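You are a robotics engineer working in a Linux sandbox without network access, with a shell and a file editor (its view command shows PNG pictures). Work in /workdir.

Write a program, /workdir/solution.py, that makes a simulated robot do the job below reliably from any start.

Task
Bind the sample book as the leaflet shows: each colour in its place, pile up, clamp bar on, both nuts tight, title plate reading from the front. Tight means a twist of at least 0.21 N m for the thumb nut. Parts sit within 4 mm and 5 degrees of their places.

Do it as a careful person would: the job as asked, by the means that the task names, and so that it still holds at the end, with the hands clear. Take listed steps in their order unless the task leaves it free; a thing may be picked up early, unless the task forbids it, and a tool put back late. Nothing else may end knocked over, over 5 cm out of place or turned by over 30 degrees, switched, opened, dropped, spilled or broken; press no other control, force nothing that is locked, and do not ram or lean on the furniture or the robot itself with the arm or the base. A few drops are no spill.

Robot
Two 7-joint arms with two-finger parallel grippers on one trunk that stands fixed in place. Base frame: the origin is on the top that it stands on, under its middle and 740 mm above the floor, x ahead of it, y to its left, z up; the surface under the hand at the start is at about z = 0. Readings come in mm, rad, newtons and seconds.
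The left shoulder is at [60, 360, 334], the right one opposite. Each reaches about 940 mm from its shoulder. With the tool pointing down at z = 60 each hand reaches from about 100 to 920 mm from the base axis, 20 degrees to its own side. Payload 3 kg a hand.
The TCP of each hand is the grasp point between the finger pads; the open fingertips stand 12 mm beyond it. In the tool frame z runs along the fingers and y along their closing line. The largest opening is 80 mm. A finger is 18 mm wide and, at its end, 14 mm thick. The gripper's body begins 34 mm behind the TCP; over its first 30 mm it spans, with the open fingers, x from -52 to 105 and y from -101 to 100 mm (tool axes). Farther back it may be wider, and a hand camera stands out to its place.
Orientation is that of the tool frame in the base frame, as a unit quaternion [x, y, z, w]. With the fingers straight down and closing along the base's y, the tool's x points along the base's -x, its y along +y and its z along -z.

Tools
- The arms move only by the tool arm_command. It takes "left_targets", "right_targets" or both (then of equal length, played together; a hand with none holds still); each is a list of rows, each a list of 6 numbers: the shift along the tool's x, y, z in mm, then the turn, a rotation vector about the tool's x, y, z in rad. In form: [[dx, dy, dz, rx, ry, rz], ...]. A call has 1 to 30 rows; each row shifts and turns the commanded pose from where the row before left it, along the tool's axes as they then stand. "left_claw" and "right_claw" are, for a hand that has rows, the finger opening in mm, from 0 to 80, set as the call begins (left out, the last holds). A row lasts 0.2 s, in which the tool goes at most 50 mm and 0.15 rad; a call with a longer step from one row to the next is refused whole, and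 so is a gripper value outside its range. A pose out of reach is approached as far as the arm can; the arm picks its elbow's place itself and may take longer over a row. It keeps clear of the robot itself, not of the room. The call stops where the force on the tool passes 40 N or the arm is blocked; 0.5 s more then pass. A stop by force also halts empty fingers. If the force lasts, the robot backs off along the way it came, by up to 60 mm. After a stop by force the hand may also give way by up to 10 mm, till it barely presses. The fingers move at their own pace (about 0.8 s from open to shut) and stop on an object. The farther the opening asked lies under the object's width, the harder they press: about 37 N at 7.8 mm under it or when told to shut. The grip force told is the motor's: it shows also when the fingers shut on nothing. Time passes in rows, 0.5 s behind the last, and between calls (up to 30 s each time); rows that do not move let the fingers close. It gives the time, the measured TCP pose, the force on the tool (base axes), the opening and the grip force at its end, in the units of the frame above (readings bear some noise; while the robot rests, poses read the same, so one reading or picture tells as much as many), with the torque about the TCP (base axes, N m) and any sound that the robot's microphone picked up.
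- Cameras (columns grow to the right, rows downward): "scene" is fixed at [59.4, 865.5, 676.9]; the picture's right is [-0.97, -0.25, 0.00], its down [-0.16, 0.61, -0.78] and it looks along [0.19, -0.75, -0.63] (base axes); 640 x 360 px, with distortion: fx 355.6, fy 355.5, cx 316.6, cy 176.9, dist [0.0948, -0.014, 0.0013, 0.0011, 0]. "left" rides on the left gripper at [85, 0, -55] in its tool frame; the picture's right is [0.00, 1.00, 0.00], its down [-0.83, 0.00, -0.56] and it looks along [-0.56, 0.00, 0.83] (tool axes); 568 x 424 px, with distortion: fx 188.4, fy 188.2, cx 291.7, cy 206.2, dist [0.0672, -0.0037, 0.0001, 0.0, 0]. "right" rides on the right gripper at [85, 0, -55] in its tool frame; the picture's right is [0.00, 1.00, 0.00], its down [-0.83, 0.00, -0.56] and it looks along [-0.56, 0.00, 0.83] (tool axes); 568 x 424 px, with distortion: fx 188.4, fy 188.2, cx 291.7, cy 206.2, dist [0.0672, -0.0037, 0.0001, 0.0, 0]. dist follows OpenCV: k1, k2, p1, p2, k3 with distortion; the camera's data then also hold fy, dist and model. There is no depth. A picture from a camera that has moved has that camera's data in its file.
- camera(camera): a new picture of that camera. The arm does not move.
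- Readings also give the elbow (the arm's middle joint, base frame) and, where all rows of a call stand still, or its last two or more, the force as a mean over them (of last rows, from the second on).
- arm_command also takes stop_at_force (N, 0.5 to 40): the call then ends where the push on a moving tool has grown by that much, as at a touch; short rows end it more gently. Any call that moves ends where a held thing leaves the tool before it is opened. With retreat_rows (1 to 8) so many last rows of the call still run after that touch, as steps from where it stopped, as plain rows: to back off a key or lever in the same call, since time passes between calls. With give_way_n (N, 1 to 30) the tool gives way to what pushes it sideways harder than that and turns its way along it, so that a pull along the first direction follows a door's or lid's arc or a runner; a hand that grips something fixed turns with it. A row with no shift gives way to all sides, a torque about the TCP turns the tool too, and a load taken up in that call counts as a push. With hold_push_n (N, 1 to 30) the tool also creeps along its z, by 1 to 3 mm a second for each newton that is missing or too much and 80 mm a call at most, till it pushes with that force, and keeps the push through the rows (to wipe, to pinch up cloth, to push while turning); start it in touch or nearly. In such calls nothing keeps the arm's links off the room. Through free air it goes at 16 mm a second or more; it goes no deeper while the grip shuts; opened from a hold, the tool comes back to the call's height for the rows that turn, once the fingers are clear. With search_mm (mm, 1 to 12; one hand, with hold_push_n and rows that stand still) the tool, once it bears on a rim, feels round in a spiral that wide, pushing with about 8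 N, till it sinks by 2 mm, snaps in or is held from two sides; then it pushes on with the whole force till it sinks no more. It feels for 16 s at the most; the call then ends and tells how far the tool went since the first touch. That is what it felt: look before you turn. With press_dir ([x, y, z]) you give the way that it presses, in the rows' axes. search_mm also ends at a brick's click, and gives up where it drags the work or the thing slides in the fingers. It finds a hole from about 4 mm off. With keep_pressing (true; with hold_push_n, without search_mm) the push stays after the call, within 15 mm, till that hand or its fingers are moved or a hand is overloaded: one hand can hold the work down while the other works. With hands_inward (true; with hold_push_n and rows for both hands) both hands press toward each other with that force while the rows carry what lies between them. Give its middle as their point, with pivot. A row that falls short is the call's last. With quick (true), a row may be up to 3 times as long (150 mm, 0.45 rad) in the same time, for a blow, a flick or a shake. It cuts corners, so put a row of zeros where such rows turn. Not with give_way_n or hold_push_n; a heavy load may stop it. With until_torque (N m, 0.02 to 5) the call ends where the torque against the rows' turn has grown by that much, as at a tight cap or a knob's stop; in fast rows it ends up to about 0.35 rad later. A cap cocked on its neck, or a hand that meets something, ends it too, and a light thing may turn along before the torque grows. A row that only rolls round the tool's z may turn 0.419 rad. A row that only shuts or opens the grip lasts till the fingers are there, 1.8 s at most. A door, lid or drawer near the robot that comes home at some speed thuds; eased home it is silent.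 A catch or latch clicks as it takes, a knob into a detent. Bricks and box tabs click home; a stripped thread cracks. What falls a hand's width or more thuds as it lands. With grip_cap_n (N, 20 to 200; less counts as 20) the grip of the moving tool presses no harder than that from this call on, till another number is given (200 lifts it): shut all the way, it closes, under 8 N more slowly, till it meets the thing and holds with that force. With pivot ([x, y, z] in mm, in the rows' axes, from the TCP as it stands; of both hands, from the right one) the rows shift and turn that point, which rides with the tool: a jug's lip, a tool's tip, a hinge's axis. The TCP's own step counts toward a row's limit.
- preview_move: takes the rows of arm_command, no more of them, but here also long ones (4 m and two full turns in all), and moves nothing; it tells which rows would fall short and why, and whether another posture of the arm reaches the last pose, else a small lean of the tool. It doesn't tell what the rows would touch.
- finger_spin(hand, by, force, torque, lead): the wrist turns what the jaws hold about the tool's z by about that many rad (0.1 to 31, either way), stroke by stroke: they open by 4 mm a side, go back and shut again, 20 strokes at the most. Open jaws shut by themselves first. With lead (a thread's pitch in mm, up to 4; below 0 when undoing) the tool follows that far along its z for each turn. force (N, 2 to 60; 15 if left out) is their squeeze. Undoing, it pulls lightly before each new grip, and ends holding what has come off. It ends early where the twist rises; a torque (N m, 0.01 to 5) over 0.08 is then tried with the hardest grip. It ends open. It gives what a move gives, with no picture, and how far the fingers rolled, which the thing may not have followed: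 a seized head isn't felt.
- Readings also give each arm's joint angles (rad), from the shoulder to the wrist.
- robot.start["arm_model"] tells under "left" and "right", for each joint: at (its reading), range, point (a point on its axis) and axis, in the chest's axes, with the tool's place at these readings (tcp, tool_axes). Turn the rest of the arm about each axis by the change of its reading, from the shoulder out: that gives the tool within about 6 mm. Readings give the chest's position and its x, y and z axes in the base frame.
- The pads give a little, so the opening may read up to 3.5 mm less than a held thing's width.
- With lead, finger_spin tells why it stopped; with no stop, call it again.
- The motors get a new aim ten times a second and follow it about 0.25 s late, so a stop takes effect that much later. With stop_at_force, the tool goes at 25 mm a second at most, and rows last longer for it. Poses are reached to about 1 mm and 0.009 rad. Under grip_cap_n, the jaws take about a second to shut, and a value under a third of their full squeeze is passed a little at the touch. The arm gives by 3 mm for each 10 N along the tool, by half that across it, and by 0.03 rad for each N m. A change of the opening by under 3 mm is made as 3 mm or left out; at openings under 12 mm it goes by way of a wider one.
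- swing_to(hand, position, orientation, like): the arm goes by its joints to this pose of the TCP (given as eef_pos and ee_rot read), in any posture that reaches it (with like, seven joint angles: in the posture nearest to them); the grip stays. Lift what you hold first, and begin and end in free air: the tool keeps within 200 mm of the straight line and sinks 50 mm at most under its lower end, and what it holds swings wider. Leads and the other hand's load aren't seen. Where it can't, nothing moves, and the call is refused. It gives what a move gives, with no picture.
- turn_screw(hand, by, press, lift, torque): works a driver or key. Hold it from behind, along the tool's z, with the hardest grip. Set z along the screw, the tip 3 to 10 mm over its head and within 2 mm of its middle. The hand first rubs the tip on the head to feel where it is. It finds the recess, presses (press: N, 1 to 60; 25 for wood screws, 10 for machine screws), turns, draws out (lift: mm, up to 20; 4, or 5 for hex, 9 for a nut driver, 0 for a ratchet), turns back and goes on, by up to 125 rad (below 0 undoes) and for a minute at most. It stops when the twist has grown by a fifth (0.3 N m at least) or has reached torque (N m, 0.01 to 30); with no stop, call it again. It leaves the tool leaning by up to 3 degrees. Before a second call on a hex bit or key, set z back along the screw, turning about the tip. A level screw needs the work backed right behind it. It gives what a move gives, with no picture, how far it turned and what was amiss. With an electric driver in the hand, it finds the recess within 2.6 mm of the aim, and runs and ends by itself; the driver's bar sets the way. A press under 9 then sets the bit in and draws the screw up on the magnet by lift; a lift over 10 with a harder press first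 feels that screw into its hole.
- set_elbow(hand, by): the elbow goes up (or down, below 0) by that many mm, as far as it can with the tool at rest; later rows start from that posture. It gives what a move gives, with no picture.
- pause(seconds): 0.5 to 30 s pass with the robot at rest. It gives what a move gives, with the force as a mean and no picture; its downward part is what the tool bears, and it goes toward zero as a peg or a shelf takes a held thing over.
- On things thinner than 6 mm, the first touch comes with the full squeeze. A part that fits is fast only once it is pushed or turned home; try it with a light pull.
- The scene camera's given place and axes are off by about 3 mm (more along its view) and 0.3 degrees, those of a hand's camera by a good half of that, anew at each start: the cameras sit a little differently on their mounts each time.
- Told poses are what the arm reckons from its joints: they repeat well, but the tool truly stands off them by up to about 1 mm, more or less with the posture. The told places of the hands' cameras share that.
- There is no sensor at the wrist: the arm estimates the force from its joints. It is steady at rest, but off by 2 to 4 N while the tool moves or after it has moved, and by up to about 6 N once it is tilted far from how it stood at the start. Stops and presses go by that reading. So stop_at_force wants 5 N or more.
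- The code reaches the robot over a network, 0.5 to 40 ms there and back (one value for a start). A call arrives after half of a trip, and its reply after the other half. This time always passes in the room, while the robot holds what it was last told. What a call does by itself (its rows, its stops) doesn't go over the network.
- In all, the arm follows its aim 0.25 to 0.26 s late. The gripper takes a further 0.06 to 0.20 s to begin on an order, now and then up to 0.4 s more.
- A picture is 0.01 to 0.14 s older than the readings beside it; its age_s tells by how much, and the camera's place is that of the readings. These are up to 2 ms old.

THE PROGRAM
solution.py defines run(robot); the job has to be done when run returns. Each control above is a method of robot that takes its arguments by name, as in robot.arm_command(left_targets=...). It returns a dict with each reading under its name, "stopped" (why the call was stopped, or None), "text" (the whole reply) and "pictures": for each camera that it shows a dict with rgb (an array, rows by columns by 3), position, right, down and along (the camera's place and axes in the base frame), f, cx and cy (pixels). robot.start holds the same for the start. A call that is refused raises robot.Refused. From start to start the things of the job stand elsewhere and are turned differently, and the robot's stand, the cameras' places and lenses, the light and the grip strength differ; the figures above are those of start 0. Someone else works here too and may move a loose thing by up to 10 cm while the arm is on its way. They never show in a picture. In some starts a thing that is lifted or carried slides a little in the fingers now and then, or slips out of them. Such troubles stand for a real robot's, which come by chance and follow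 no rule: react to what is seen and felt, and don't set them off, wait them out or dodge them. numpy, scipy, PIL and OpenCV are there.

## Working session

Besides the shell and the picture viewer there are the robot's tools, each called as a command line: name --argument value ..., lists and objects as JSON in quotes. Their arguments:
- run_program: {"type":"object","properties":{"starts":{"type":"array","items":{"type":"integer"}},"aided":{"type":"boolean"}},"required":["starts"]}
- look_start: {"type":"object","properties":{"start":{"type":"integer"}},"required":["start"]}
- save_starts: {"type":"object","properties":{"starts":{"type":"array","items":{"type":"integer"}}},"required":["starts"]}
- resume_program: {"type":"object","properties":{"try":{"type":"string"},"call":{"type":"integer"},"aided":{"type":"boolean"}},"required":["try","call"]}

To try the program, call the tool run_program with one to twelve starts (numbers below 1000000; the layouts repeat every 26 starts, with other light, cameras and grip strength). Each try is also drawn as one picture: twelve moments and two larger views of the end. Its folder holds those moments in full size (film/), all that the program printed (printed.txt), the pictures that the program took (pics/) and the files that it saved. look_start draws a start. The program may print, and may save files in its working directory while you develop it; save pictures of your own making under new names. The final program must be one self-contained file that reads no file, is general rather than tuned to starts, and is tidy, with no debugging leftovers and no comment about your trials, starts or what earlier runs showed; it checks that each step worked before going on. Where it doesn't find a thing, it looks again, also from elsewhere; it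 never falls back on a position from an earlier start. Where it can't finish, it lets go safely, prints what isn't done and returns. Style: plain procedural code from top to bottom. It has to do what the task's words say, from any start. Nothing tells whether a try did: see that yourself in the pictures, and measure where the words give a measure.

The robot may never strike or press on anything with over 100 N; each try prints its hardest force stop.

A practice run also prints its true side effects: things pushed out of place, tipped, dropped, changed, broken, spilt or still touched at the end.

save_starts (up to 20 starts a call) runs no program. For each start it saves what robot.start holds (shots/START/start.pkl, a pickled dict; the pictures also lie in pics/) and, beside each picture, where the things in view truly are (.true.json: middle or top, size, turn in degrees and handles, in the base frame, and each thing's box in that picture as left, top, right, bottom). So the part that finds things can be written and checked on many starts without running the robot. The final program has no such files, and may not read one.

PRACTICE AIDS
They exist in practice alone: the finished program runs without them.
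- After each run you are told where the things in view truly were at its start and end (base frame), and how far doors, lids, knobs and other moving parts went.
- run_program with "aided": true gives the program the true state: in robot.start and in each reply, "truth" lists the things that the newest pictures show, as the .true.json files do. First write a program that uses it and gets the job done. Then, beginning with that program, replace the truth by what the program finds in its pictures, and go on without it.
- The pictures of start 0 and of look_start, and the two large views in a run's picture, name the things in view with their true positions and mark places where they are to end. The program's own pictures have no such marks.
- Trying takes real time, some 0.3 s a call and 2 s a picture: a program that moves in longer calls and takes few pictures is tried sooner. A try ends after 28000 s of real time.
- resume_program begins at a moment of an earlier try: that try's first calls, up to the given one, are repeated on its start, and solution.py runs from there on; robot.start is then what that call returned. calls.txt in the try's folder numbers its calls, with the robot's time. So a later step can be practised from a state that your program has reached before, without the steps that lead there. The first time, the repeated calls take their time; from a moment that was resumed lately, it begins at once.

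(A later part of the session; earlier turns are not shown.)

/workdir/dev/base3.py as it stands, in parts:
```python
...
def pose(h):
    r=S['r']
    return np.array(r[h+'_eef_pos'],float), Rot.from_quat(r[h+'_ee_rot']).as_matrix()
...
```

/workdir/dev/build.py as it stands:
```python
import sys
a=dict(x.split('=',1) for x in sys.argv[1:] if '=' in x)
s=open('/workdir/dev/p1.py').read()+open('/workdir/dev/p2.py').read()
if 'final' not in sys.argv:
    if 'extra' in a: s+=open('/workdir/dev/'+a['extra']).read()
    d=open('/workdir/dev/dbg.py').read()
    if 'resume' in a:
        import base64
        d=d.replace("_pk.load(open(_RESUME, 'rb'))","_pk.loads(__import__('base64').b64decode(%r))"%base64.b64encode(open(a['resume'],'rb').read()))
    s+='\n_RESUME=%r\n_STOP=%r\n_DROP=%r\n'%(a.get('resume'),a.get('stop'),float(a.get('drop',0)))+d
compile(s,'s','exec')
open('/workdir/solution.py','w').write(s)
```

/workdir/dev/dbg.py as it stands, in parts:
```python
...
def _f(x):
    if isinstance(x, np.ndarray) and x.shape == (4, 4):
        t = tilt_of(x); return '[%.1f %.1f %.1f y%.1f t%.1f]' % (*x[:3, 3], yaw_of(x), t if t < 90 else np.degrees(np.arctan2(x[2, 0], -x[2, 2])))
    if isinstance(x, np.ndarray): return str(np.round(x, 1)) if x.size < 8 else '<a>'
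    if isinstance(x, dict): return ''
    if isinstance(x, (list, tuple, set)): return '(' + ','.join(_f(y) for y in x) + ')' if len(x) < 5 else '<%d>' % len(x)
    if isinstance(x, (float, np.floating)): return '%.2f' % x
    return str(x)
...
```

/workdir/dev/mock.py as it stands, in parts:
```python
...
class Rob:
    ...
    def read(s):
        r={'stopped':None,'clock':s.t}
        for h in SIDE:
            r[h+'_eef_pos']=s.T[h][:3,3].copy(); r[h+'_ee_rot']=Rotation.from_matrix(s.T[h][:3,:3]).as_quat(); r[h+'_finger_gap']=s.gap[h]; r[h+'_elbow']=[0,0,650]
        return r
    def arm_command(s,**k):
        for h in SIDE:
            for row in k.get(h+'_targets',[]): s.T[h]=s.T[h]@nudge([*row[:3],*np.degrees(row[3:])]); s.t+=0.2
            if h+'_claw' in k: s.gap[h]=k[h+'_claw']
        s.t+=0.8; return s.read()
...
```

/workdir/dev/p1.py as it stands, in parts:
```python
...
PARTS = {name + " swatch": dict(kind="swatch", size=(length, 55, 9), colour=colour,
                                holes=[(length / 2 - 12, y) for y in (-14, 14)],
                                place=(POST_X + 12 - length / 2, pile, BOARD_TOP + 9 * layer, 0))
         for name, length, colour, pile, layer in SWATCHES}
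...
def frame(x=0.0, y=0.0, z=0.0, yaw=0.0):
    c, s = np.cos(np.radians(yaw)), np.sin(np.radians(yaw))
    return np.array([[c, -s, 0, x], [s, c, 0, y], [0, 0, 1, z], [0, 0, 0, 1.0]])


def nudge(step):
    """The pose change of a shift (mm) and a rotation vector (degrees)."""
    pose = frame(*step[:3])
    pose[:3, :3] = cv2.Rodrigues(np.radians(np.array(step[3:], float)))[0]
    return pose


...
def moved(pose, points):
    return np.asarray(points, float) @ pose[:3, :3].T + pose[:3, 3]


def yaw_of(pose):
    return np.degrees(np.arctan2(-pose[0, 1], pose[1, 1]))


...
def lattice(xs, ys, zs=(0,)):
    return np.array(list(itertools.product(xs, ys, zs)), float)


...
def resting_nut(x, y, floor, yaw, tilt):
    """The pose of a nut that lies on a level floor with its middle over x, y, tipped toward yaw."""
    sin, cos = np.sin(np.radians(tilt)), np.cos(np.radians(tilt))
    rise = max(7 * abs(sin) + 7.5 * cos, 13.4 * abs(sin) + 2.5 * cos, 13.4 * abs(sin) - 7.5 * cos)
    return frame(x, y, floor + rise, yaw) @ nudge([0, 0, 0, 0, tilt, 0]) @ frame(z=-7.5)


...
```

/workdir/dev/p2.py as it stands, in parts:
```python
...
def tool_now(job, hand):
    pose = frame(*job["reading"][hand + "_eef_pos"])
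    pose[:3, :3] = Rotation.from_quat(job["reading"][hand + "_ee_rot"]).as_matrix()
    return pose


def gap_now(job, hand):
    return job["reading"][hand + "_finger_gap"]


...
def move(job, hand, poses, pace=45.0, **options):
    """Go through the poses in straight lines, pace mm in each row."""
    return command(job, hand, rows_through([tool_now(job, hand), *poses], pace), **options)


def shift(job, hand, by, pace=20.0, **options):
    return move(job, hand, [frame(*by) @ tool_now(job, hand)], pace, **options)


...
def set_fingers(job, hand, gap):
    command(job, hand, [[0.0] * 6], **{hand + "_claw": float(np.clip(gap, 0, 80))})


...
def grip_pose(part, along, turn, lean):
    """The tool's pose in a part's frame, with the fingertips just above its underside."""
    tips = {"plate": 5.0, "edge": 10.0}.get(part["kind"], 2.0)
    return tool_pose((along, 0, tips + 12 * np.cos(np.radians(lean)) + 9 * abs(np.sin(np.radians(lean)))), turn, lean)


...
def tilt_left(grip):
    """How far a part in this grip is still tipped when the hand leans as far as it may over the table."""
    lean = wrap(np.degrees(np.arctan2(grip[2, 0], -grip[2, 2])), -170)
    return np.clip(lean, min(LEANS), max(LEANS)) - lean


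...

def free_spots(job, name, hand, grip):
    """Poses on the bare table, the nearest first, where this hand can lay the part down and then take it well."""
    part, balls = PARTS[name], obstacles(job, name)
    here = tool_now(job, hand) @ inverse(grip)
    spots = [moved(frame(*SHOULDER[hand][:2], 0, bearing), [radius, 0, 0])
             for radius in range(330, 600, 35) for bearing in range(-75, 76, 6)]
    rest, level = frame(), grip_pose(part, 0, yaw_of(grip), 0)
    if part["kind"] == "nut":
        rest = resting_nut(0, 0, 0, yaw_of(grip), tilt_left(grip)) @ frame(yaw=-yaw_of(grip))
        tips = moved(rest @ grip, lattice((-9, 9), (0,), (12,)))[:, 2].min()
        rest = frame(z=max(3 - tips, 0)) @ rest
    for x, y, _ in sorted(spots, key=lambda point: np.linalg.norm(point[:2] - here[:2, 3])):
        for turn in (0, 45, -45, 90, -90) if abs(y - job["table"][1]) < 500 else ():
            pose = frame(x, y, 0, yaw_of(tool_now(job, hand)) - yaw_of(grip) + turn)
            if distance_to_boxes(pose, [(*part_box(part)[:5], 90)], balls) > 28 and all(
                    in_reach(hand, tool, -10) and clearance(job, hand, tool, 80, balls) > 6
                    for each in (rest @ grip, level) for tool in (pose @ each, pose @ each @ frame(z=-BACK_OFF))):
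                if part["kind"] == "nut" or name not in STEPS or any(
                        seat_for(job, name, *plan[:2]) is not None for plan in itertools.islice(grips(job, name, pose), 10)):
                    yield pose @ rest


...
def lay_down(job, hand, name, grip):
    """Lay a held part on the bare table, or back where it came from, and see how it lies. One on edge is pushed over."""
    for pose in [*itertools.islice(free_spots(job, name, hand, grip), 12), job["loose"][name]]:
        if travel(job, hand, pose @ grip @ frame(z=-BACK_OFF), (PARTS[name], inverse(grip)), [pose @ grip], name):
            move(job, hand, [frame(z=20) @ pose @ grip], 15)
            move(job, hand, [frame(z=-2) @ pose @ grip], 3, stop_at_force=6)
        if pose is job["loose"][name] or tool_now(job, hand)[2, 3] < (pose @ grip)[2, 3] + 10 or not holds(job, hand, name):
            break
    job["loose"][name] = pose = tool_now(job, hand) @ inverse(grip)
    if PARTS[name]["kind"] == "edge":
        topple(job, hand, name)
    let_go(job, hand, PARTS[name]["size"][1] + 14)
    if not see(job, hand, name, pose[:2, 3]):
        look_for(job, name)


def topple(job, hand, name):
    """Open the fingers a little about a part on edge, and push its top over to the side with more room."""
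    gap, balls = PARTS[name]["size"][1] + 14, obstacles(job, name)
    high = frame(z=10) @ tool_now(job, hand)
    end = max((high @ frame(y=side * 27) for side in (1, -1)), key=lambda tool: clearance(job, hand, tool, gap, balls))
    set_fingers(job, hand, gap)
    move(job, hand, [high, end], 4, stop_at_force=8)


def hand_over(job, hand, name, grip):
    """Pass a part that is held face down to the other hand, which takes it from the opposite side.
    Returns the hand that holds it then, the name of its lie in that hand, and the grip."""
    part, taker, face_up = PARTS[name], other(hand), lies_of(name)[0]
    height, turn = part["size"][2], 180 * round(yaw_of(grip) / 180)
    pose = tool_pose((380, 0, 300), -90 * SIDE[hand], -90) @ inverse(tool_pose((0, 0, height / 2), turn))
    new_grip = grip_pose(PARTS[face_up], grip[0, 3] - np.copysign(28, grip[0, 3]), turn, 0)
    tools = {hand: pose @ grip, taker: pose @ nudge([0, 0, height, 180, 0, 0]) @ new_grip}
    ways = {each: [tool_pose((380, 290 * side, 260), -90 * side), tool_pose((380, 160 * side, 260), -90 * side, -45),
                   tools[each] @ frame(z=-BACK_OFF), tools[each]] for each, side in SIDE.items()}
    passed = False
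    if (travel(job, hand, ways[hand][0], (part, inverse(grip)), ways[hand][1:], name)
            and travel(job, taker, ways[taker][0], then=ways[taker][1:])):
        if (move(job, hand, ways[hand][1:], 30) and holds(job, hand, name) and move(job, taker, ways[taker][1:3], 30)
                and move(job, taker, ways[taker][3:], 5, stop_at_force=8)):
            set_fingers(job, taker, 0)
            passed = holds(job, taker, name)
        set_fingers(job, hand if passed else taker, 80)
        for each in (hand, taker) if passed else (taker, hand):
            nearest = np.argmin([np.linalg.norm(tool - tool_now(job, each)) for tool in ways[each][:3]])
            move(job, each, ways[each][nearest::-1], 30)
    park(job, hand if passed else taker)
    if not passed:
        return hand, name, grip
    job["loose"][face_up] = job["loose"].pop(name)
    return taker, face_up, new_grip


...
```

run_program --starts '[131,133,135,138]' --aided true

```text
start 131: the program ran to its end; ended at 722 s after 381 calls; force stops 0; side effects: none; picture: runs/039_start131/film.png
truly, at the start (base frame, mm): grey swatch middle [436.0, -66.0, 5.0], turned -88.0 degrees; brown swatch middle [395.0, 247.0, 5.0], turned -85.0 degrees; red swatch middle [423.0, 333.0, 5.0], turned -94.0 degrees; blue swatch middle [391.0, -211.0, 5.0], turned -86.0 degrees; beige swatch middle [557.0, -241.0, 5.0], turned 16.0 degrees; orange swatch middle [591.0, 460.0, 5.0], turned -47.0 degrees; green swatch middle [274.0, -78.0, 5.0], turned -112.0 degrees; yellow swatch middle [150.0, -157.0, 5.0], turned 118.0 degrees; clamp bar middle [385.0, 560.0, 5.0], turned -89.0 degrees; title plate middle [398.0, -356.0, 7.0], turned -50.0 degrees; thumb nut middle [311.0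, 373.0, 8.0], turned 156.0 degrees; thumb nut middle [307.0, -309.0, 8.0], turned 15.0 degrees; leaflet middle [629.0, 85.0, 133.0], turned -90.0 degrees; sample board middle [340.0, 85.0, 39.0], turned -90.0 degrees
truly, at the end (base frame, mm): grey swatch middle [436.0, -66.0, 5.0], turned -88.0 degrees; brown swatch middle [395.0, 247.0, 5.0], turned -85.0 degrees; red swatch middle [423.0, 333.0, 5.0], turned -94.0 degrees; blue swatch middle [391.0, -211.0, 5.0], turned -86.0 degrees; beige swatch middle [557.0, -241.0, 5.0], turned 16.0 degrees; orange swatch middle [591.0, 460.0, 5.0], turned -47.0 degrees; green swatch middle [274.0, -78.0, 5.0], turned -112.0 degrees; black swatch middle [455.0, 423.0, 5.0], turned -89.0 degrees; yellow swatch middle [150.0, -157.0, 5.0], turned 118.0 degrees; clamp bar middle [475.0, 591.0, 5.0], turned -166.0 degrees; title plate middle [569.0, -387.0, 12.0], turned -132.0 degrees; thumb nut middle [311.0, 373.0, 8.0], turned 156.0 degrees; thumb nut middle [307.0, -309.0, 8.0], turned 15.0 degrees; green packet middle [220.0, 898.0, 9.0], turned -93.0 degrees; pink tin middle [310.0, 898.0, 9.0], turned -90.0 degrees; kit box inner wall middle [240.0, 1002.0, 2.0], turned to -0.0 degrees (shut 90.0, open 0.0)
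truly, parts that move: kit box inner wall turns from 90 (shut) to 0 (open) degrees: -0 at the start, -0 to -0 on the way, -0 at the end
title plate -> title plate on edge
clamp bar -> clamp bar
black swatch -> black swatch

start 133: the program ran to its end; ended at 750 s after 398 calls; force stops 0; side effects: none; picture: runs/039_start133/film.png
truly, at the start (base frame, mm): grey swatch middle [432.0, -171.0, 5.0], turned -82.0 degrees; brown swatch middle [417.0, 129.0, 5.0], turned -90.0 degrees; red swatch middle [427.0, 224.0, 5.0], turned -70.0 degrees; blue swatch middle [429.0, -356.0, 5.0], turned 4.0 degrees; beige swatch middle [202.0, -447.0, 5.0], turned -116.0 degrees; orange swatch middle [420.0, 414.0, 5.0], turned 31.0 degrees; green swatch middle [129.0, -65.0, 5.0], turned -113.0 degrees; purple swatch middle [152.0, 192.0, 5.0], turned -115.0 degrees; black swatch middle [271.0, 143.0, 5.0], turned -53.0 degrees; yellow swatch middle [250.0, -211.0, 5.0], turned 93.0 degrees; clamp bar middle [270.0, 419.0, 5.0], turned -140.0 degrees; title plate middle [372.0, -464.0, 7.0], turned 176.0 degrees; thumb nut middle [242.0, 308.0, 8.0], turned 144.0 degrees; thumb nut middle [286.0, -304.0, 8.0], turned 116.0 degrees; leaflet middle [629.0, -15.0, 133.0], turned -90.0 degrees; sample board middle [340.0, -15.0, 39.0], turned -90.0 degrees
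truly, at the end (base frame, mm): brown swatch middle [417.0, 129.0, 5.0], turned -90.0 degrees; red swatch middle [427.0, 224.0, 5.0], turned -70.0 degrees; blue swatch middle [429.0, -356.0, 5.0], turned 4.0 degrees; beige swatch middle [202.0, -447.0, 5.0], turned -116.0 degrees; orange swatch middle [420.0, 414.0, 5.0], turned 31.0 degrees; green swatch middle [129.0, -65.0, 5.0], turned -113.0 degrees; black swatch middle [271.0, 143.0, 5.0], turned -53.0 degrees; yellow swatch middle [529.0, -336.0, 5.0], turned 180.0 degrees; clamp bar middle [688.0, 534.0, 5.0], turned 126.0 degrees; title plate middle [432.0, -524.0, 12.0], turned 175.0 degrees; thumb nut middle [242.0, 308.0, 8.0], turned 144.0 degrees; thumb nut middle [286.0, -304.0, 8.0], turned 116.0 degrees; green packet middle [220.0, 798.0, 9.0], turned -93.0 degrees; pink tin middle [310.0, 798.0, 9.0], turned -90.0 degrees; blue packet middle [130.0, 798.0, 9.0], turned -88.0 degrees; kit box inner wall middle [240.0, 902.0, 2.0], turned to -0.0 degrees (shut 90.0, open 0.0)
truly, parts that move: kit box inner wall turns from 90 (shut) to 0 (open) degrees: -0 at the start, -0 to -0 on the way, -0 at the end
title plate -> title plate on edge
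clamp bar -> clamp bar
yellow swatch -> yellow swatch

start 135: the program ran to its end; ended at 517 s after 349 calls; force stops 0; side effects: none; picture: runs/039_start135/film.png
truly, at the start (base frame, mm): grey swatch middle [381.0, -119.0, 5.0], turned -81.0 degrees; brown swatch middle [403.0, 205.0, 5.0], turned -95.0 degrees; red swatch middle [459.0, 302.0, 5.0], turned -86.0 degrees; blue swatch middle [339.0, -225.0, 5.0], turned -75.0 degrees; beige swatch middle [592.0, -255.0, 5.0], turned -107.0 degrees; orange swatch middle [376.0, 419.0, 5.0], turned -127.0 degrees; green swatch middle [214.0, -121.0, 5.0], turned -93.0 degrees; purple swatch middle [257.0, 375.0, 5.0], turned -166.0 degrees; black swatch middle [133.0, 184.0, 5.0], turned -158.0 degrees; yellow swatch middle [134.0, 14.0, 5.0], turned -46.0 degrees; clamp bar middle [380.0, 560.0, 5.0], turned -10.0 degrees; title plate middle [262.0, -374.0, 7.0], turned 179.0 degrees; thumb nut middle [337.0, 281.0, 8.0], turned 83.0 degrees; thumb nut middle [213.0, -283.0, 8.0], turned -163.0 degrees; leaflet middle [626.0, 33.0, 133.0], turned -90.0 degrees; sample board middle [340.0, 35.0, 39.0], turned -90.0 degrees
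truly, at the end (base frame, mm): grey swatch middle [381.0, -119.0, 5.0], turned -81.0 degrees; brown swatch middle [403.0, 205.0, 5.0], turned -95.0 degrees; red swatch middle [459.0, 302.0, 5.0], turned -86.0 degrees; blue swatch middle [339.0, -225.0, 5.0], turned -75.0 degrees; beige swatch middle [592.0, -255.0, 5.0], turned -107.0 degrees; orange swatch middle [376.0, 419.0, 5.0], turned -127.0 degrees; green swatch middle [214.0, -121.0, 5.0], turned -93.0 degrees; purple swatch middle [257.0, 375.0, 5.0], turned -166.0 degrees; black swatch middle [133.0, 184.0, 5.0], turned -158.0 degrees; yellow swatch middle [599.0, 333.0, 5.0], turned -180.0 degrees; clamp bar middle [510.0, 631.0, 5.0], turned -6.0 degrees; title plate middle [490.0, 427.0, 7.0], turned 90.0 degrees; thumb nut middle [337.0, 281.0, 8.0], turned 83.0 degrees; thumb nut middle [213.0, -283.0, 8.0], turned -163.0 degrees; pink tin middle [310.0, 848.0, 9.0], turned -90.0 degrees; kit box inner wall middle [240.0, 952.0, 2.0], turned to -0.0 degrees (shut 90.0, open 0.0)
truly, parts that move: kit box inner wall turns from 90 (shut) to 0 (open) degrees: -0 at the start, -0 to -0 on the way, -0 at the end
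title plate -> title plate
clamp bar -> clamp bar
yellow swatch -> yellow swatch

start 138: the program ran to its end; ended at 811 s after 412 calls; force stops 0; side effects: none; picture: runs/039_start138/film.png
truly, at the start (base frame, mm): grey swatch middle [414.0, 23.0, 5.0], turned -87.0 degrees; brown swatch middle [350.0, 342.0, 5.0], turned -96.0 degrees; red swatch middle [441.0, 428.0, 5.0], turned -89.0 degrees; blue swatch middle [342.0, -65.0, 5.0], turned 93.0 degrees; beige swatch middle [475.0, -218.0, 5.0], turned -7.0 degrees; orange swatch middle [536.0, 580.0, 5.0], turned 1.0 degrees; green swatch middle [165.0, -132.0, 5.0], turned 6.0 degrees; purple swatch middle [242.0, 496.0, 5.0], turned 12.0 degrees; black swatch middle [79.0, 231.0, 5.0], turned -153.0 degrees; yellow swatch middle [142.0, 62.0, 5.0], turned 77.0 degrees; clamp bar middle [333.0, 555.0, 5.0], turned -93.0 degrees; title plate middle [375.0, -324.0, 7.0], turned 7.0 degrees; thumb nut middle [243.0, 677.0, 8.0], turned 130.0 degrees; thumb nut middle [278.0, -247.0, 8.0], turned 164.0 degrees; leaflet middle [629.0, 185.0, 133.0], turned -90.0 degrees; sample board middle [340.0, 185.0, 39.0], turned -90.0 degrees
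truly, at the end (base frame, mm): grey swatch middle [414.0, 23.0, 5.0], turned -87.0 degrees; brown swatch middle [350.0, 342.0, 5.0], turned -96.0 degrees; red swatch middle [441.0, 428.0, 5.0], turned -89.0 degrees; blue swatch middle [379.0, -274.0, 5.0], turned 179.0 degrees; beige swatch middle [475.0, -218.0, 5.0], turned -7.0 degrees; orange swatch middle [536.0, 580.0, 5.0], turned 1.0 degrees; green swatch middle [165.0, -132.0, 5.0], turned 6.0 degrees; purple swatch middle [242.0, 496.0, 5.0], turned 12.0 degrees; black swatch middle [79.0, 231.0, 5.0], turned -153.0 degrees; yellow swatch middle [142.0, 62.0, 5.0], turned 77.0 degrees; clamp bar middle [381.0, 587.0, 5.0], turned -118.0 degrees; title plate middle [307.0, -80.0, 12.0], turned -51.0 degrees; thumb nut middle [278.0, -247.0, 8.0], turned 164.0 degrees
title plate -> title plate on edge
clamp bar -> clamp bar
blue swatch -> blue swatch
```

```bash
cd /workdir/runs; grep -v "^ *pic\|^ *board" 039_start131/log.txt | cut -c1-190 | head -120
```

```text
>get_bearings #0
 !! #55 t63 (245.80,-712.30,339.40)  chest axes: [[1.0, 0.0, 0.0], [0.0, 1.0, 0.0], [0.0, 0.0, 1.0]]
get_bearings -> True
 loose 14 missing () [339.5 85.0 0.0 y-0.2 t0.0] [533.0 81.0 0.0 y0.0 t0.0]
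>take title plate #64
 reach_for title plate False -> (right,[0.0 0.0 17.0 y180.0 t-0.0],44,None)
 see title plate True  [397.7 -356.2 0.0 y-50.6 t0.0] truth (398.00,-356.00,7.00) -50.00 0
take -> (right,[-0.1 0.4 17.6 y179.6 t0.0])
SPILLED title plate 72.87
>look_for title plate #82
 see title plate False title plate on edge [485.3 -424.6 9.7 y-144.7 t15.3] truth (490.00,-423.00,12.00) -141.00 90
look_for -> False
>take clamp bar #85
 !! #88 t147 (247.80,-713.50,339.00)  chest axes: [[1.0, 0.0, 0.0], [0.0, 1.0, 0.0], [0.0, 0.0, 1.0]]
 reach_for clamp bar False -> (left,[0.0 0.0 14.0 y-0.0 t-0.0],44,None)
 see clamp bar True  [383.7 559.5 0.0 y-89.5 t0.0] truth (385.00,560.00,5.00) -89.00 0
take -> (left,[0.1 0.2 14.6 y0.3 t0.2])
SPILLED clamp bar 80.67
>look_for clamp bar #104
 see clamp bar True  [427.7 550.0 0.0 y-77.4 t0.0] truth (429.00,550.00,5.00) -77.00 180
look_for -> True
>take clamp bar #107
 reach_for clamp bar False -> (left,[0.0 0.0 14.0 y180.0 t-0.0],44,None)
 see clamp bar True  [427.6 550.5 0.0 y-77.5 t0.0] truth (429.00,550.00,5.00) -77.00 180
take -> (left,[-0.2 0.3 13.6 y-179.8 t0.1])
!! heard: thud
SPILLED clamp bar 79.14
>look_for clamp bar #122
 see clamp bar True  [509.4 563.5 0.0 y102.1 t0.0] truth (510.00,564.00,5.00) -78.00 180
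look_for -> True
>take clamp bar #125
 reach_for clamp bar False -> (left,[0.0 0.0 14.0 y-0.0 t-0.0],44,None)
 see clamp bar True  [509.1 563.3 0.0 y102.0 t0.0] truth (510.00,564.00,5.00) -78.00 180
take -> (left,[-0.3 -0.3 14.1 y-0.3 t-0.3])
!! heard: thud
SPILLED clamp bar -73.60
>look_for clamp bar #139
 see clamp bar True  [474.6 591.1 0.0 y-166.5 t0.0] truth (475.00,591.00,5.00) -166.00 180
look_for -> True
>take black swatch #142
 reach_for black swatch False -> (right,[0.0 0.0 14.0 y-0.0 t-0.0],75,None)
 see black swatch True  [136.4 120.5 0.0 y106.7 t0.0] truth (137.00,121.00,5.00) 17.00 0
take -> (right,[0.1 -0.3 13.7 y-0.3 t0.1])
SPILLED black swatch 100
>look_for black swatch #159
 see black swatch True  [429.7 -341.8 0.0 y12.9 t0.0] truth (431.00,-341.00,5.00) -77.00 0
look_for -> True
>take black swatch #162
 reach_for black swatch False -> (right,[0.0 0.0 14.0 y-0.0 t-0.0],75,None)
 see black swatch True  [430.4 -341.6 0.0 y12.7 t0.0] truth (431.00,-341.00,5.00) -77.00 0
take -> (right,[0.5 0.1 13.8 y-0.1 t0.4])
!! heard: thud
SPILLED black swatch 100
>look_for black swatch #176
 see black swatch False black swatch face down [435.9 -403.8 0.0 y-156.3 t0.0] truth (437.00,-404.00,5.00) 114.00 180
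look_for -> False
SURVEYED title plate title plate on edge [489.4 -424.1 0.0 y38.2 t0.0] before ((title plate on edge,[485.3 -424.6 9.7 y-144.7 t15.3]))
SURVEYED clamp bar clamp bar [474.8 591.0 0.0 y-166.4 t0.0] before ((clamp bar,[474.6 591.1 0.0 y-166.5 t0.0]))
SURVEYED black swatch black swatch face down [435.5 -404.5 0.0 y23.8 t0.0] before ((black swatch face down,[435.9 -403.8 0.0 y-156.3 t0.0]))
>turn_up title plate on edge #213
 >take title plate on edge #213
  reach_for title plate on edge False -> (right,[0.0 0.0 22.0 y180.0 t-0.0],33,None)
  see title plate on edge True  [487.8 -422.6 0.0 y38.3 t0.0] truth (490.00,-423.00,12.00) -141.00 90
  reach_for title plate on edge False -> (right,[0.0 0.0 23.1 y180.0 t8.0],33,None)
  see title plate on edge True  [488.4 -423.4 0.0 y-141.7 t0.0] truth (490.00,-423.00,12.00) -141.00 90
 take -> (right,[-0.4 0.2 22.8 y180.0 t7.9])
 >lay_down right title plate on edge [-0.4 0.2 22.8 y180.0 t7.9] #225
  >topple right title plate on edge #229
  topple -> None
  see title plate on edge True  [577.5 -402.2 0.0 y-142.1 t0.0] truth (579.00,-401.00,12.00) -142.00 90
 lay_down -> None
turn_up -> None
>turn_up title plate on edge #235
 >take title plate on edge #235
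  reach_for title plate on edge False -> (right,[0.0 0.0 22.0 y180.0 t-0.0],33,None)
  see title plate on edge True  [575.0 -404.0 0.0 y38.0 t0.0] truth (579.00,-401.00,12.00) -142.00 90
  !! #244 t446 (575.00,-403.80,91.50) row 6 (right hand): the held thing left the tool 
  >look_for title plate on edge #247
   see title plate on edge True  [577.0 -400.9 0.0 y-141.9 t0.0] truth (578.00,-401.00,12.00) -142.00 90
  look_for -> True
 take -> None
turn_up -> None
>turn_up title plate on edge #250
 >take title plate on edge #250
  reach_for title plate on edge False -> (right,[0.0 0.0 22.0 y180.0 t-0.0],33,None)
  see title plate on edge True  [574.0 -404.0 0.0 y-142.1 t0.0] truth (578.00,-401.00,12.00) -142.00 90
 take -> (right,[-0.4 0.1 21.5 y-179.7 t0.2])
 >lay_down right title plate on edge [-0.4 0.1 21.5 y-179.7 t0.2] #262
  >topple right title plate on edge #266
  topple -> None
  see title plate on edge True  [577.6 -403.0 0.0 y-142.2 t0.0] truth (582.00,-400.00,12.00) -142.00 90
 lay_down -> None
turn_up -> None
>turn_up title plate on edge #272
 >take title plate on edge #272
  reach_for title plate on edge False -> (right,[12.2 0.0 22.0 y180.0 t-0.0],33,None)
  see title plate on edge False   truth (582.00,-400.00,12.00) -142.00 90
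  >look_for title plate on edge #275
   see title plate on edge True  [580.7 -400.4 0.0 y37.8 t0.0] truth (582.00,-400.00,12.00) -142.00 90
  look_for -> True
 take -> (right,[12.1 0.6 22.1 y179.6 t-0.2])
 >lay_down right title plate on edge [12.1 0.6 22.1 y179.6 t-0.2] #286
  >topple right title plate on edge #290
  topple -> None
  see title plate on edge True  [573.1 -405.6 4.3 y47.4 t0.7] truth (579.00,-401.00,12.00) -132.00 90
 lay_down -> None
turn_up -> None
>turn_up title plate on edge #296
 >take title plate on edge #296
  reach_for title plate on edge False -> (right,[0.0 0.0 22.0 y-0.0 t-0.0],33,None)
  see title plate on edge False   truth (579.00,-401.00,12.00) -132.00 90
  >look_for title plate on edge #299
   see title plate on edge True  [577.7 -401.1 0.0 y47.4 t0.0] truth (579.00,-401.00,12.00) -132.00 90
  look_for -> True
  reach_for title plate on edge False -> (right,[0.0 0.0 22.0 y-0.0 t-0.0],33,None)
  see title plate on edge False   truth (579.00,-401.00,12.00) -132.00 90
  >look_for title plate on edge #305
   see title plate on edge True  [577.1 -401.4 0.0 y-132.6 t0.0] truth (579.00,-401.00,12.00) -132.00 90
  look_for -> True
 take -> (right,[0.3 0.1 21.3 y-0.0 t-0.1])
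```

```bash
cd /workdir; sed -n 224,236p runs/039_start131/calls.txt; cat > dev/x8.py <<'E'


def run(robot):
    job = dict(robot=robot.r, reading=robot.start); hand = 'right'
    job['reading'] = robot.r.arm_command(right_targets=[[0.] * 6])
    def say(t): print(t, _f(tool_now(job, hand)), gap_now(job, hand), job['reading'][hand + '_wrist_force'], (job['reading']['stopped'] or '')[:60])
    def pic():
        r = robot.r.camera(camera=hand); print([(t['centre'], t['yaw'], t['tilt']) for t in r['truth'] if 'plate' in t['name']])
    say('start'); pic()
    high = frame(z=10) @ tool_now(job, hand)
    set_fingers(job, hand, 27); say('open'); pic()
    move(job, hand, [high], 4, stop_at_force=8); say('high'); pic()
    for y in (9, 15, 21, 27, 33):
        move(job, hand, [high @ frame(y=y)], 4, stop_at_force=8); say(y); pic()
E
python3 dev/build.py extra=x8.py
```

```text
224 405.6 s arm_command
225 407.3 s arm_command
226 407.4 s preview_move
227 408.9 s arm_command
228 410.3 s arm_command
229 412.7 s arm_command
230 414.0 s arm_command
231 416.6 s arm_command
232 417.3 s arm_command
233 418.9 s arm_command
234 420.2 s arm_command
235 420.3 s camera
236 427.7 s preview_move
```

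resume_program --try "039_start131" --call 229 --aided true

```text
start 131: the program ran to its end; ended at 421 s after 16 calls; force stops 0; side effects: none; picture: runs/040_start131/film.png
truly, at the start (base frame, mm): grey swatch middle [436.0, -66.0, 5.0], turned -88.0 degrees; brown swatch middle [395.0, 247.0, 5.0], turned -85.0 degrees; red swatch middle [423.0, 333.0, 5.0], turned -94.0 degrees; blue swatch middle [391.0, -211.0, 5.0], turned -86.0 degrees; beige swatch middle [557.0, -241.0, 5.0], turned 16.0 degrees; orange swatch middle [591.0, 460.0, 5.0], turned -47.0 degrees; green swatch middle [274.0, -78.0, 5.0], turned -112.0 degrees; yellow swatch middle [150.0, -157.0, 5.0], turned 118.0 degrees; clamp bar middle [385.0, 560.0, 5.0], turned -89.0 degrees; title plate middle [398.0, -356.0, 7.0], turned -50.0 degrees; thumb nut middle [311.0, 373.0, 8.0], turned 156.0 degrees; thumb nut middle [307.0, -309.0, 8.0], turned 15.0 degrees; leaflet middle [629.0, 85.0, 133.0], turned -90.0 degrees; sample board middle [340.0, 85.0, 39.0], turned -90.0 degrees
truly, at the end (base frame, mm): grey swatch middle [436.0, -66.0, 5.0], turned -88.0 degrees; brown swatch middle [395.0, 247.0, 5.0], turned -85.0 degrees; red swatch middle [423.0, 333.0, 5.0], turned -94.0 degrees; blue swatch middle [391.0, -211.0, 5.0], turned -86.0 degrees; beige swatch middle [557.0, -241.0, 5.0], turned 16.0 degrees; orange swatch middle [591.0, 460.0, 5.0], turned -47.0 degrees; green swatch middle [274.0, -78.0, 5.0], turned -112.0 degrees; black swatch middle [437.0, -404.0, 5.0], turned 114.0 degrees; yellow swatch middle [150.0, -157.0, 5.0], turned 118.0 degrees; title plate middle [550.0, -365.0, 12.0], turned -142.0 degrees; thumb nut middle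 [307.0, -309.0, 8.0], turned 15.0 degrees; green packet middle [220.0, 898.0, 9.0], turned -93.0 degrees; blue packet middle [130.0, 898.0, 9.0], turned -88.0 degrees; kit box inner wall middle [240.0, 1002.0, 2.0], turned to -0.0 degrees (shut 90.0, open 0.0)
truly, parts that move: kit box inner wall turns from 90 (shut) to 0 (open) degrees: -0 at the start, -0 to -0 on the way, -0 at the end
start [564.8 -386.0 22.6 y38.3 t7.9] 12.2 [-0.2, -0.1, 1.7] 
[([566.0, -385.0, 12.0], -142.0, 90)]
open [564.8 -386.0 22.6 y38.3 t7.9] 27.2 [-0.2, -0.3, 1.4] 
[([566.0, -385.0, 12.0], -142.0, 90)]
high [564.4 -386.1 32.8 y38.3 t7.9] 27.2 [-0.9, 0.3, 1.2] 
[([566.0, -385.0, 12.0], -142.0, 90)]
9 [559.1 -378.8 32.4 y38.3 t7.9] 27.2 [-0.1, -0.1, 0.5] 
[([565.0, -383.0, 12.0], -142.0, 90)]
15 [555.5 -374.6 32.8 y38.3 t7.9] 27.2 [-0.8, 0.3, 1.1] 
[([561.0, -379.0, 12.0], -142.0, 90)]
21 [551.6 -369.4 32.1 y38.3 t7.9] 27.2 [0.3, -0.8, 2.1] 
[([558.0, -374.0, 12.0], -142.0, 90)]
27 [548.5 -364.9 33.1 y38.3 t7.9] 27.2 [-0.2, -0.7, 2.1] 
[([554.0, -370.0, 12.0], -142.0, 90)]
33 [544.0 -360.5 32.1 y38.3 t7.9] 27.2 [-0.7, -0.7, 1.8] 
[([550.0, -365.0, 12.0], -142.0, 90)]
```

```bash
cd /workdir/runs; for s in 131 133 135 138; do echo == $s; grep -v "^ *pic\|^ *board" 039_start$s/log.txt | grep "see .*\(face down\|on edge\)\|hand_over\|SURVEYED\|FAILED\|Trace\|preview" | grep -v "see title plate on edge" | cut -c1-170; done; grep -h "see title plate on edge" 039*/log.txt | awk '{print $6}' | sort | uniq -c
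```

```text
== 131
 see title plate False title plate on edge [485.3 -424.6 9.7 y-144.7 t15.3] truth (490.00,-423.00,12.00) -141.00 90
 see black swatch False black swatch face down [435.9 -403.8 0.0 y-156.3 t0.0] truth (437.00,-404.00,5.00) 114.00 180
SURVEYED title plate title plate on edge [489.4 -424.1 0.0 y38.2 t0.0] before ((title plate on edge,[485.3 -424.6 9.7 y-144.7 t15.3]))
SURVEYED clamp bar clamp bar [474.8 591.0 0.0 y-166.4 t0.0] before ((clamp bar,[474.6 591.1 0.0 y-166.5 t0.0]))
SURVEYED black swatch black swatch face down [435.5 -404.5 0.0 y23.8 t0.0] before ((black swatch face down,[435.9 -403.8 0.0 y-156.3 t0.0]))
  travel FAILED right [555.3 -395.5 91.4 y46.9 t-0.2]
  see black swatch face down True  [436.6 -403.9 0.0 y23.6 t0.0] truth (437.00,-404.00,5.00) 114.00 180
 >hand_over right black swatch face down [-0.3 -0.0 14.1 y-179.7 t-0.1] #358
 hand_over -> (left,black swatch,[27.7 0.0 14.0 y-180.0 t-0.0])
== 133
 see title plate False title plate on edge [425.1 -600.2 0.0 y-5.7 t0.0] truth (425.00,-601.00,12.00) 174.00 90
 see clamp bar False clamp bar on edge [675.9 520.4 0.0 y125.9 t0.0] truth (688.00,534.00,5.00) 126.00 0
 see yellow swatch False yellow swatch face down [566.7 276.3 0.0 y3.0 t0.0] truth (567.00,276.00,5.00) -87.00 180
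SURVEYED title plate title plate on edge [426.4 -599.3 0.0 y-5.7 t0.0] before ((title plate on edge,[425.1 -600.2 0.0 y-5.7 t0.0]))
SURVEYED clamp bar clamp bar [688.8 532.9 0.0 y126.0 t0.0] before ((clamp bar on edge,[675.9 520.4 0.0 y125.9 t0.0]))
SURVEYED yellow swatch yellow swatch face down [566.9 275.7 0.0 y-176.9 t0.0] before ((yellow swatch face down,[566.7 276.3 0.0 y3.0 t0.0]))
  see clamp bar on edge False   truth (688.00,534.00,5.00) 126.00 0
   see clamp bar on edge False clamp bar [688.3 533.4 0.0 y125.8 t0.0] truth (688.00,534.00,5.00) 126.00 0
  see yellow swatch face down True  [567.3 276.4 0.0 y3.2 t0.0] truth (567.00,276.00,5.00) -87.00 180
  see yellow swatch face down True  [529.7 335.1 0.0 y48.0 t0.0] truth (530.00,335.00,5.00) -42.00 180
  see yellow swatch face down True  [530.0 335.1 0.0 y48.1 t0.0] truth (530.00,335.00,5.00) -42.00 180
 >hand_over left yellow swatch face down [-0.2 -0.1 14.1 y0.0 t-0.3] #375
 hand_over -> (right,yellow swatch,[27.8 0.0 14.0 y-0.0 t-0.0])
== 135
 preview: left hand would fall short: row 15, 16, 17, 18 (row 15: the arm would meet the other arm; short by 12.0 mm and 0.017 rad; another posture of the arm reaches the
 preview: left hand would fall short: row 14, 15, 16, 17, 18 (row 14: the arm would meet the other arm; short by 25.0 mm and 0.035 rad; another posture of the arm reaches
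 preview: left hand would fall short: row 14, 15, 16, 17, 18 (row 14: the arm would meet the other arm; short by 25.0 mm and 0.035 rad; another posture of the arm reaches
 preview: left hand would fall short: row 18, 19, 20, 21, 22 (row 18: the arm would meet the other arm; short by 25.0 mm and 0.035 rad; another posture of the arm reaches
 preview: left hand would fall short: row 17, 18, 19, 20, 21, 22, 23 (row 17: the arm would meet the other arm; short by 37.0 mm and 0.052 rad; another posture of the arm
 preview: left hand would fall short: row 11, 12, 13, 14, 15 (row 11: the arm would meet the other arm; short by 6.0 mm and 0.0 rad; another posture of the arm reaches th
 preview: left hand would fall short: row 12, 13, 14, 15, 16 (row 12: the arm would meet the other arm; short by 4.0 mm and 0.0 rad; another posture of the arm reaches th
 preview: left hand would fall short: row 12, 13, 14, 15 (row 12: the arm would meet the other arm; short by 23.0 mm and 0.017 rad; another posture of the arm reaches the
 preview: left hand would fall short: row 11, 12, 13, 14, 15 (row 11: the arm would meet the other arm; short by 29.0 mm and 0.017 rad; another posture of the arm reaches
 preview: left hand would fall short: row 11, 12, 13, 14, 15 (row 11: the arm would meet the other arm; short by 29.0 mm and 0.017 rad; another posture of the arm reaches
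 preview: left hand would fall short: row 9, 10, 11, 12, 13 (row 9: the arm would meet the other arm; short by 4.0 mm and 0.0 rad; another posture of the arm reaches the 
 travel FAILED left [259.2 -375.1 87.0 y179.3 t-0.0]
 preview: left hand would fall short: row 15, 16, 17, 18 (row 15: the arm would meet the other arm; short by 12.0 mm and 0.017 rad; another posture of the arm reaches the
 preview: left hand would fall short: row 14, 15, 16, 17, 18 (row 14: the arm would meet the other arm; short by 25.0 mm and 0.035 rad; another posture of the arm reaches
 preview: left hand would fall short: row 14, 15, 16, 17, 18 (row 14: the arm would meet the other arm; short by 25.0 mm and 0.035 rad; another posture of the arm reaches
 preview: left hand would fall short: row 18, 19, 20, 21, 22 (row 18: the arm would meet the other arm; short by 25.0 mm and 0.035 rad; another posture of the arm reaches
 preview: left hand would fall short: row 17, 18, 19, 20, 21, 22, 23 (row 17: the arm would meet the other arm; short by 37.0 mm and 0.052 rad; another posture of the arm
 preview: left hand would fall short: row 11, 12, 13, 14, 15 (row 11: the arm would meet the other arm; short by 6.0 mm and 0.0 rad; another posture of the arm reaches th
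 preview: left hand would fall short: row 12, 13, 14, 15, 16 (row 12: the arm would meet the other arm; short by 4.0 mm and 0.0 rad; another posture of the arm reaches th
 preview: left hand would fall short: row 12, 13, 14, 15 (row 12: the arm would meet the other arm; short by 23.0 mm and 0.017 rad; another posture of the arm reaches the
 preview: left hand would fall short: row 11, 12, 13, 14, 15 (row 11: the arm would meet the other arm; short by 29.0 mm and 0.017 rad; another posture of the arm reaches
 preview: left hand would fall short: row 11, 12, 13, 14, 15 (row 11: the arm would meet the other arm; short by 29.0 mm and 0.017 rad; another posture of the arm reaches
 preview: left hand would fall short: row 9, 10, 11, 12, 13 (row 9: the arm would meet the other arm; short by 4.0 mm and 0.0 rad; another posture of the arm reaches the 
 travel FAILED left [259.2 -375.1 87.0 y179.3 t-0.0]
 preview: left hand would fall short: row 15, 16, 17, 18 (row 15: the arm would meet the other arm; short by 29.0 mm and 0.035 rad; another posture of the arm reaches the
 preview: left hand would fall short: row 14, 15, 16, 17, 18 (row 14: the arm would meet the other arm; short by 39.0 mm and 0.052 rad; another posture of the arm reaches
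 preview: left hand would fall short: row 14, 15, 16, 17, 18 (row 14: the arm would meet the other arm; short by 39.0 mm and 0.052 rad; another posture of the arm reaches
 preview: left hand would fall short: row 18, 19, 20, 21, 22 (row 18: the arm would meet the other arm; short by 39.0 mm and 0.052 rad; another posture of the arm reaches
 preview: left hand would fall short: row 17, 18, 19, 20, 21, 22, 23 (row 17: the arm would meet the other arm; short by 29.0 mm and 0.035 rad; another posture of the arm
 preview: left hand would fall short: row 11, 12, 13, 14, 15 (row 11: the arm would meet the other arm; short by 9.0 mm and 0.0 rad; another posture of the arm reaches th
 preview: left hand would fall short: row 12, 13, 14, 15, 16 (row 12: the arm would meet the other arm; short by 9.0 mm and 0.0 rad; another posture of the arm reaches th
 preview: left hand would fall short: row 12, 13, 14, 15 (row 12: the arm would meet the other arm; short by 37.0 mm and 0.017 rad; another posture of the arm reaches the
 preview: left hand would fall short: row 12, 13, 14, 15, 16 (row 12: the arm would meet the other arm; short by 36.0 mm and 0.017 rad; another posture of the arm reaches
 preview: left hand would fall short: row 12, 13, 14, 15, 16 (row 12: the arm would meet the other arm; short by 36.0 mm and 0.017 rad; another posture of the arm reaches
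 preview: left hand would fall short: row 9, 10, 11, 12, 13 (row 9: the arm would meet the other arm; short by 9.0 mm and 0.0 rad; another posture of the arm reaches the 
 travel FAILED left [246.9 -374.9 87.0 y179.3 t-0.0]
 preview: left hand would fall short: row 15, 16, 17 (row 15: the arm would meet the other arm; short by 12.0 mm and 0.017 rad; another posture of the arm reaches the las
 preview: left hand would fall short: row 15, 16, 17, 18, 19 (row 15: the arm would meet the other arm; short by 35.0 mm and 0.052 rad; another posture of the arm reaches
 preview: left hand would fall short: row 15, 16, 17, 18, 19 (row 15: the arm would meet the other arm; short by 35.0 mm and 0.052 rad; another posture of the arm reaches
 preview: left hand would fall short: row 18, 19, 20, 21, 22 (row 18: the arm would meet the other arm; short by 35.0 mm and 0.052 rad; another posture of the arm reaches
 preview: left hand would fall short: row 17, 18, 19, 20, 21, 22, 23 (row 17: the arm would meet the other arm; short by 12.0 mm and 0.017 rad; another posture of the arm
 preview: left hand would fall short: row 12, 13, 14, 15 (row 12: the arm would meet the other arm; short by 69.0 mm and 0.0 rad; another posture of the arm reaches the l
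 preview: left hand would fall short: row 13, 14, 15, 16 (row 13: the arm would meet the other arm; short by 69.0 mm and 0.0 rad; another posture of the arm reaches the l
 preview: left hand would fall short: row 11, 12, 13 (row 11: the arm would meet the other arm; short by 10.0 mm and 0.0 rad; another posture of the arm reaches the last 
 preview: left hand would fall short: row 11, 12, 13, 14, 15 (row 11: the arm would meet the other arm; short by 29.0 mm and 0.017 rad; another posture of the arm reaches
 preview: left hand would fall short: row 11, 12, 13, 14, 15 (row 11: the arm would meet the other arm; short by 29.0 mm and 0.017 rad; another posture of the arm reaches
 preview: left hand would fall short: row 13, 15, 16, 17 (row 13: the arm would meet the other arm; short by 10.0 mm and 0.0 rad; another posture of the arm reaches the l
 preview: left hand would fall short: row 14, 15, 16, 17, 18 (row 14: the arm would meet the other arm; short by 24.0 mm and 0.0 rad; another posture of the arm reaches t
 preview: left hand would fall short: row 10, 11, 12, 13 (row 10: the arm would meet the other arm; short by 69.0 mm and 0.0 rad; another posture of the arm reaches the l
 preview: left hand would fall short: row 18, 19, 20, 21, 22 (row 18: the arm would meet the other arm; short by 38.0 mm and 0.0 rad; another posture of the arm reaches t
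 travel FAILED left [271.4 -375.2 87.0 y179.3 t-0.0]
 preview: left hand would fall short: row 16, 17 (row 16: the arm would meet the other arm; short by 24.0 mm and 0.035 rad; another posture of the arm reaches the last po
 preview: left hand would fall short: row 15, 16, 17, 18 (row 15: the arm would meet the other arm; short by 12.0 mm and 0.017 rad; another posture of the arm reaches the
 preview: left hand would fall short: row 15, 16, 17, 18 (row 15: the arm would meet the other arm; short by 12.0 mm and 0.017 rad; another posture of the arm reaches the
 preview: left hand would fall short: row 19, 20, 21 (row 19: the arm would meet the other arm; short by 36.0 mm and 0.052 rad; another posture of the arm reaches the las
 preview: left hand would fall short: row 18, 19, 20, 21, 22, 23 (row 18: the arm would meet the other arm; short by 12.0 mm and 0.017 rad; another posture of the arm rea
 preview: left hand would fall short: row 13, 14 (row 13: the arm would meet the other arm; short by 35.0 mm and 0.017 rad; another posture of the arm reaches the last po
 preview: left hand would fall short: row 11, 12, 13, 14 (row 11: the arm would meet the other arm; short by 8.0 mm and 0.0 rad; another posture of the arm reaches the la
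 preview: left hand would fall short: row 11, 12, 13, 14 (row 11: the arm would meet the other arm; short by 8.0 mm and 0.0 rad; another posture of the arm reaches the la
 preview: left hand would fall short: row 13, 15, 16 (row 13: the arm would meet the other arm; short by 10.0 mm and 0.0 rad; another posture of the arm reaches the last 
 preview: left hand would fall short: row 14, 16, 17 (row 14: the arm would meet the other arm; short by 23.0 mm and 0.0 rad; another posture of the arm reaches the last 
 preview: left hand would fall short: row 18, 20, 21 (row 18: the arm would meet the other arm; short by 38.0 mm and 0.0 rad; another posture of the arm reaches the last 
 travel FAILED left [268.9 -375.2 87.5 y179.3 t-8.0]
 see title plate False title plate face down [367.5 -398.5 0.0 y177.0 t0.0] truth (368.00,-398.00,7.00) 177.00 180
 see yellow swatch False yellow swatch face down [557.4 -481.0 0.0 y34.9 t0.0] truth (557.00,-481.00,5.00) 124.00 180
SURVEYED title plate title plate face down [365.7 -398.9 0.0 y176.9 t0.0] before ((title plate face down,[367.5 -398.5 0.0 y177.0 t0.0]))
SURVEYED clamp bar clamp bar [509.6 632.2 0.0 y-6.4 t0.0] before ((clamp bar,[509.9 631.7 0.0 y173.6 t0.0]))
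SURVEYED yellow swatch yellow swatch face down [556.9 -481.6 0.0 y34.5 t0.0] before ((yellow swatch face down,[557.4 -481.0 0.0 y34.9 t0.0]))
  see title plate face down True  [366.3 -396.9 0.0 y176.9 t0.0] truth (368.00,-398.00,7.00) 177.00 180
 >hand_over right title plate face down [-0.7 0.1 13.9 y-179.9 t-0.2] #289
 hand_over -> (left,title plate,[27.3 0.0 17.0 y-180.0 t-0.0])
  see yellow swatch face down True  [557.5 -480.6 1.2 y-145.3 t4.6] truth (557.00,-481.00,5.00) 124.00 180
 >hand_over right yellow swatch face down [0.6 0.1 14.1 y0.0 t-0.1] #325
 hand_over -> (left,yellow swatch,[-27.4 0.0 14.0 y-0.0 t-0.0])
== 138
 see title plate False title plate on edge [235.0 -257.7 0.0 y-82.2 t0.0] truth (235.00,-258.00,12.00) -82.00 90
 see clamp bar False clamp bar on edge [387.4 596.1 0.0 y-118.5 t0.0] truth (389.00,596.00,12.00) -118.00 90
 see blue swatch False blue swatch face down [280.3 -193.7 0.0 y-35.9 t0.0] truth (281.00,-194.00,5.00) -126.00 180
SURVEYED title plate title plate on edge [234.6 -257.8 0.0 y97.7 t0.0] before ((title plate on edge,[235.0 -257.7 0.0 y-82.2 t0.0]))
SURVEYED clamp bar clamp bar on edge [387.9 596.6 0.0 y-118.5 t0.0] before ((clamp bar on edge,[387.4 596.1 0.0 y-118.5 t0.0]))
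SURVEYED blue swatch blue swatch face down [280.2 -194.0 0.0 y144.1 t0.0] before ((blue swatch face down,[280.3 -193.7 0.0 y-35.9 t0.0]))
  see clamp bar on edge True  [387.6 595.9 0.0 y-118.5 t0.0] truth (389.00,596.00,12.00) -118.00 90
  see clamp bar on edge False clamp bar [380.3 586.5 0.0 y-118.5 t0.0] truth (381.00,587.00,5.00) -118.00 0
   see clamp bar on edge False clamp bar [380.1 586.7 0.0 y61.6 t0.0] truth (381.00,587.00,5.00) -118.00 0
  see blue swatch face down True  [279.7 -193.1 0.0 y144.0 t0.0] truth (281.00,-194.00,5.00) -126.00 180
 >hand_over left blue swatch face down [0.5 -0.2 14.7 y0.1 t0.0] #389
 hand_over -> (right,blue swatch,[-27.5 0.0 14.0 y-0.0 t-0.0])
      7 False
     43 True
```

```bash
cd /workdir/dev; cat > ed2.py <<'E'
def sub(s,a,b,n=1):
    assert s.count(a)==n,(s.count(a),a)
    return s.replace(a,b)
s=open('p2.py').read()
a=s.index('def topple('); b=s.index('def hand_over(')
s=s[:a]+s[b:]
s=sub(s,'''        topple(job, hand, name)
''','''        set_fingers(job, hand, PARTS[name]["size"][1] + 5)
        shift(job, hand, (*45 * pose[:2, 2], 8), 3, stop_at_force=8)
''')
s=sub(s,'''and see how it lies. One on edge is pushed over."""''','''and see how it lies.
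    One that is held on edge is set down tipped, and eased on over."""''')
s=sub(s,'"edge": 10.0}','"edge": 13.0}')
s=sub(s,'''def free_spots(job, name, hand, grip):''','''def rests(part, grip):
    """How a held part may be set on the table: a nut as near upright as the grip allows, a part on edge tipped to fall."""
    if part["kind"] == "nut":
        rest = resting_nut(0, 0, 0, yaw_of(grip), tilt_left(grip)) @ frame(yaw=-yaw_of(grip))
        tips = moved(rest @ grip, lattice((-9, 9), (0,), (12,)))[:, 2].min()
        return [frame(z=max(3 - tips, 0)) @ rest]
    return [nudge([0, 0, 3, roll, 0, 0]) for roll in (27, -27) if part["kind"] == "edge"] + [frame()]


def free_spots(job, name, hand, grip):''')
s=sub(s,'''    rest, level = frame(), grip_pose(part, 0, yaw_of(grip), 0)
    if part["kind"] == "nut":
        rest = resting_nut(0, 0, 0, yaw_of(grip), tilt_left(grip)) @ frame(yaw=-yaw_of(grip))
        tips = moved(rest @ grip, lattice((-9, 9), (0,), (12,)))[:, 2].min()
        rest = frame(z=max(3 - tips, 0)) @ rest
    for x, y, _ in sorted(spots, key=lambda point: np.linalg.norm(point[:2] - here[:2, 3])):
''','''    spots.sort(key=lambda point: np.linalg.norm(point[:2] - here[:2, 3]))
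    level = grip_pose(part, 0, yaw_of(grip), 0)
    for rest, (x, y, _) in itertools.product(rests(part, grip), spots):
''')
open('p2.py','w').write(s)
E
python3 ed2.py; grep -n "def lay_down" -A22 p2.py; grep -n "def sweep" -B2 -A10 p2.py | head -5
```

```text
752:def lay_down(job, hand, name, grip):
753-    """Lay a held part on the bare table, or back where it came from, and see how it lies.
754-    One that is held on edge is set down tipped, and eased on over."""
755-    for pose in [*itertools.islice(free_spots(job, name, hand, grip), 12), job["loose"][name]]:
756-        if travel(job, hand, pose @ grip @ frame(z=-BACK_OFF), (PARTS[name], inverse(grip)), [pose @ grip], name):
757-            move(job, hand, [frame(z=20) @ pose @ grip], 15)
758-            move(job, hand, [frame(z=-2) @ pose @ grip], 3, stop_at_force=6)
759-        if pose is job["loose"][name] or tool_now(job, hand)[2, 3] < (pose @ grip)[2, 3] + 10 or not holds(job, hand, name):
760-            break
761-    job["loose"][name] = pose = tool_now(job, hand) @ inverse(grip)
762-    if PARTS[name]["kind"] == "edge":
763-        set_fingers(job, hand, PARTS[name]["size"][1] + 5)
764-        shift(job, hand, (*45 * pose[:2, 2], 8), 3, stop_at_force=8)
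765-    let_go(job, hand, PARTS[name]["size"][1] + 14)
766-    if not see(job, hand, name, pose[:2, 3]):
767-        look_for(job, name)
768-
769-
770-def hand_over(job, hand, name, grip):
771-    """Pass a part that is held face down to the other hand, which takes it from the opposite side.
772-    Returns the hand that holds it then, the name of its lie in that hand, and the grip."""
773-    part, taker, face_up = PARTS[name], other(hand), lies_of(name)[0]
774-    height, turn = part["size"][2], 180 * round(yaw_of(grip) / 180)
191-
192-
193:def sweep(hand, corners):
194-    """Poses a row apart along a chain of polar poses."""
195-    poses = []
```

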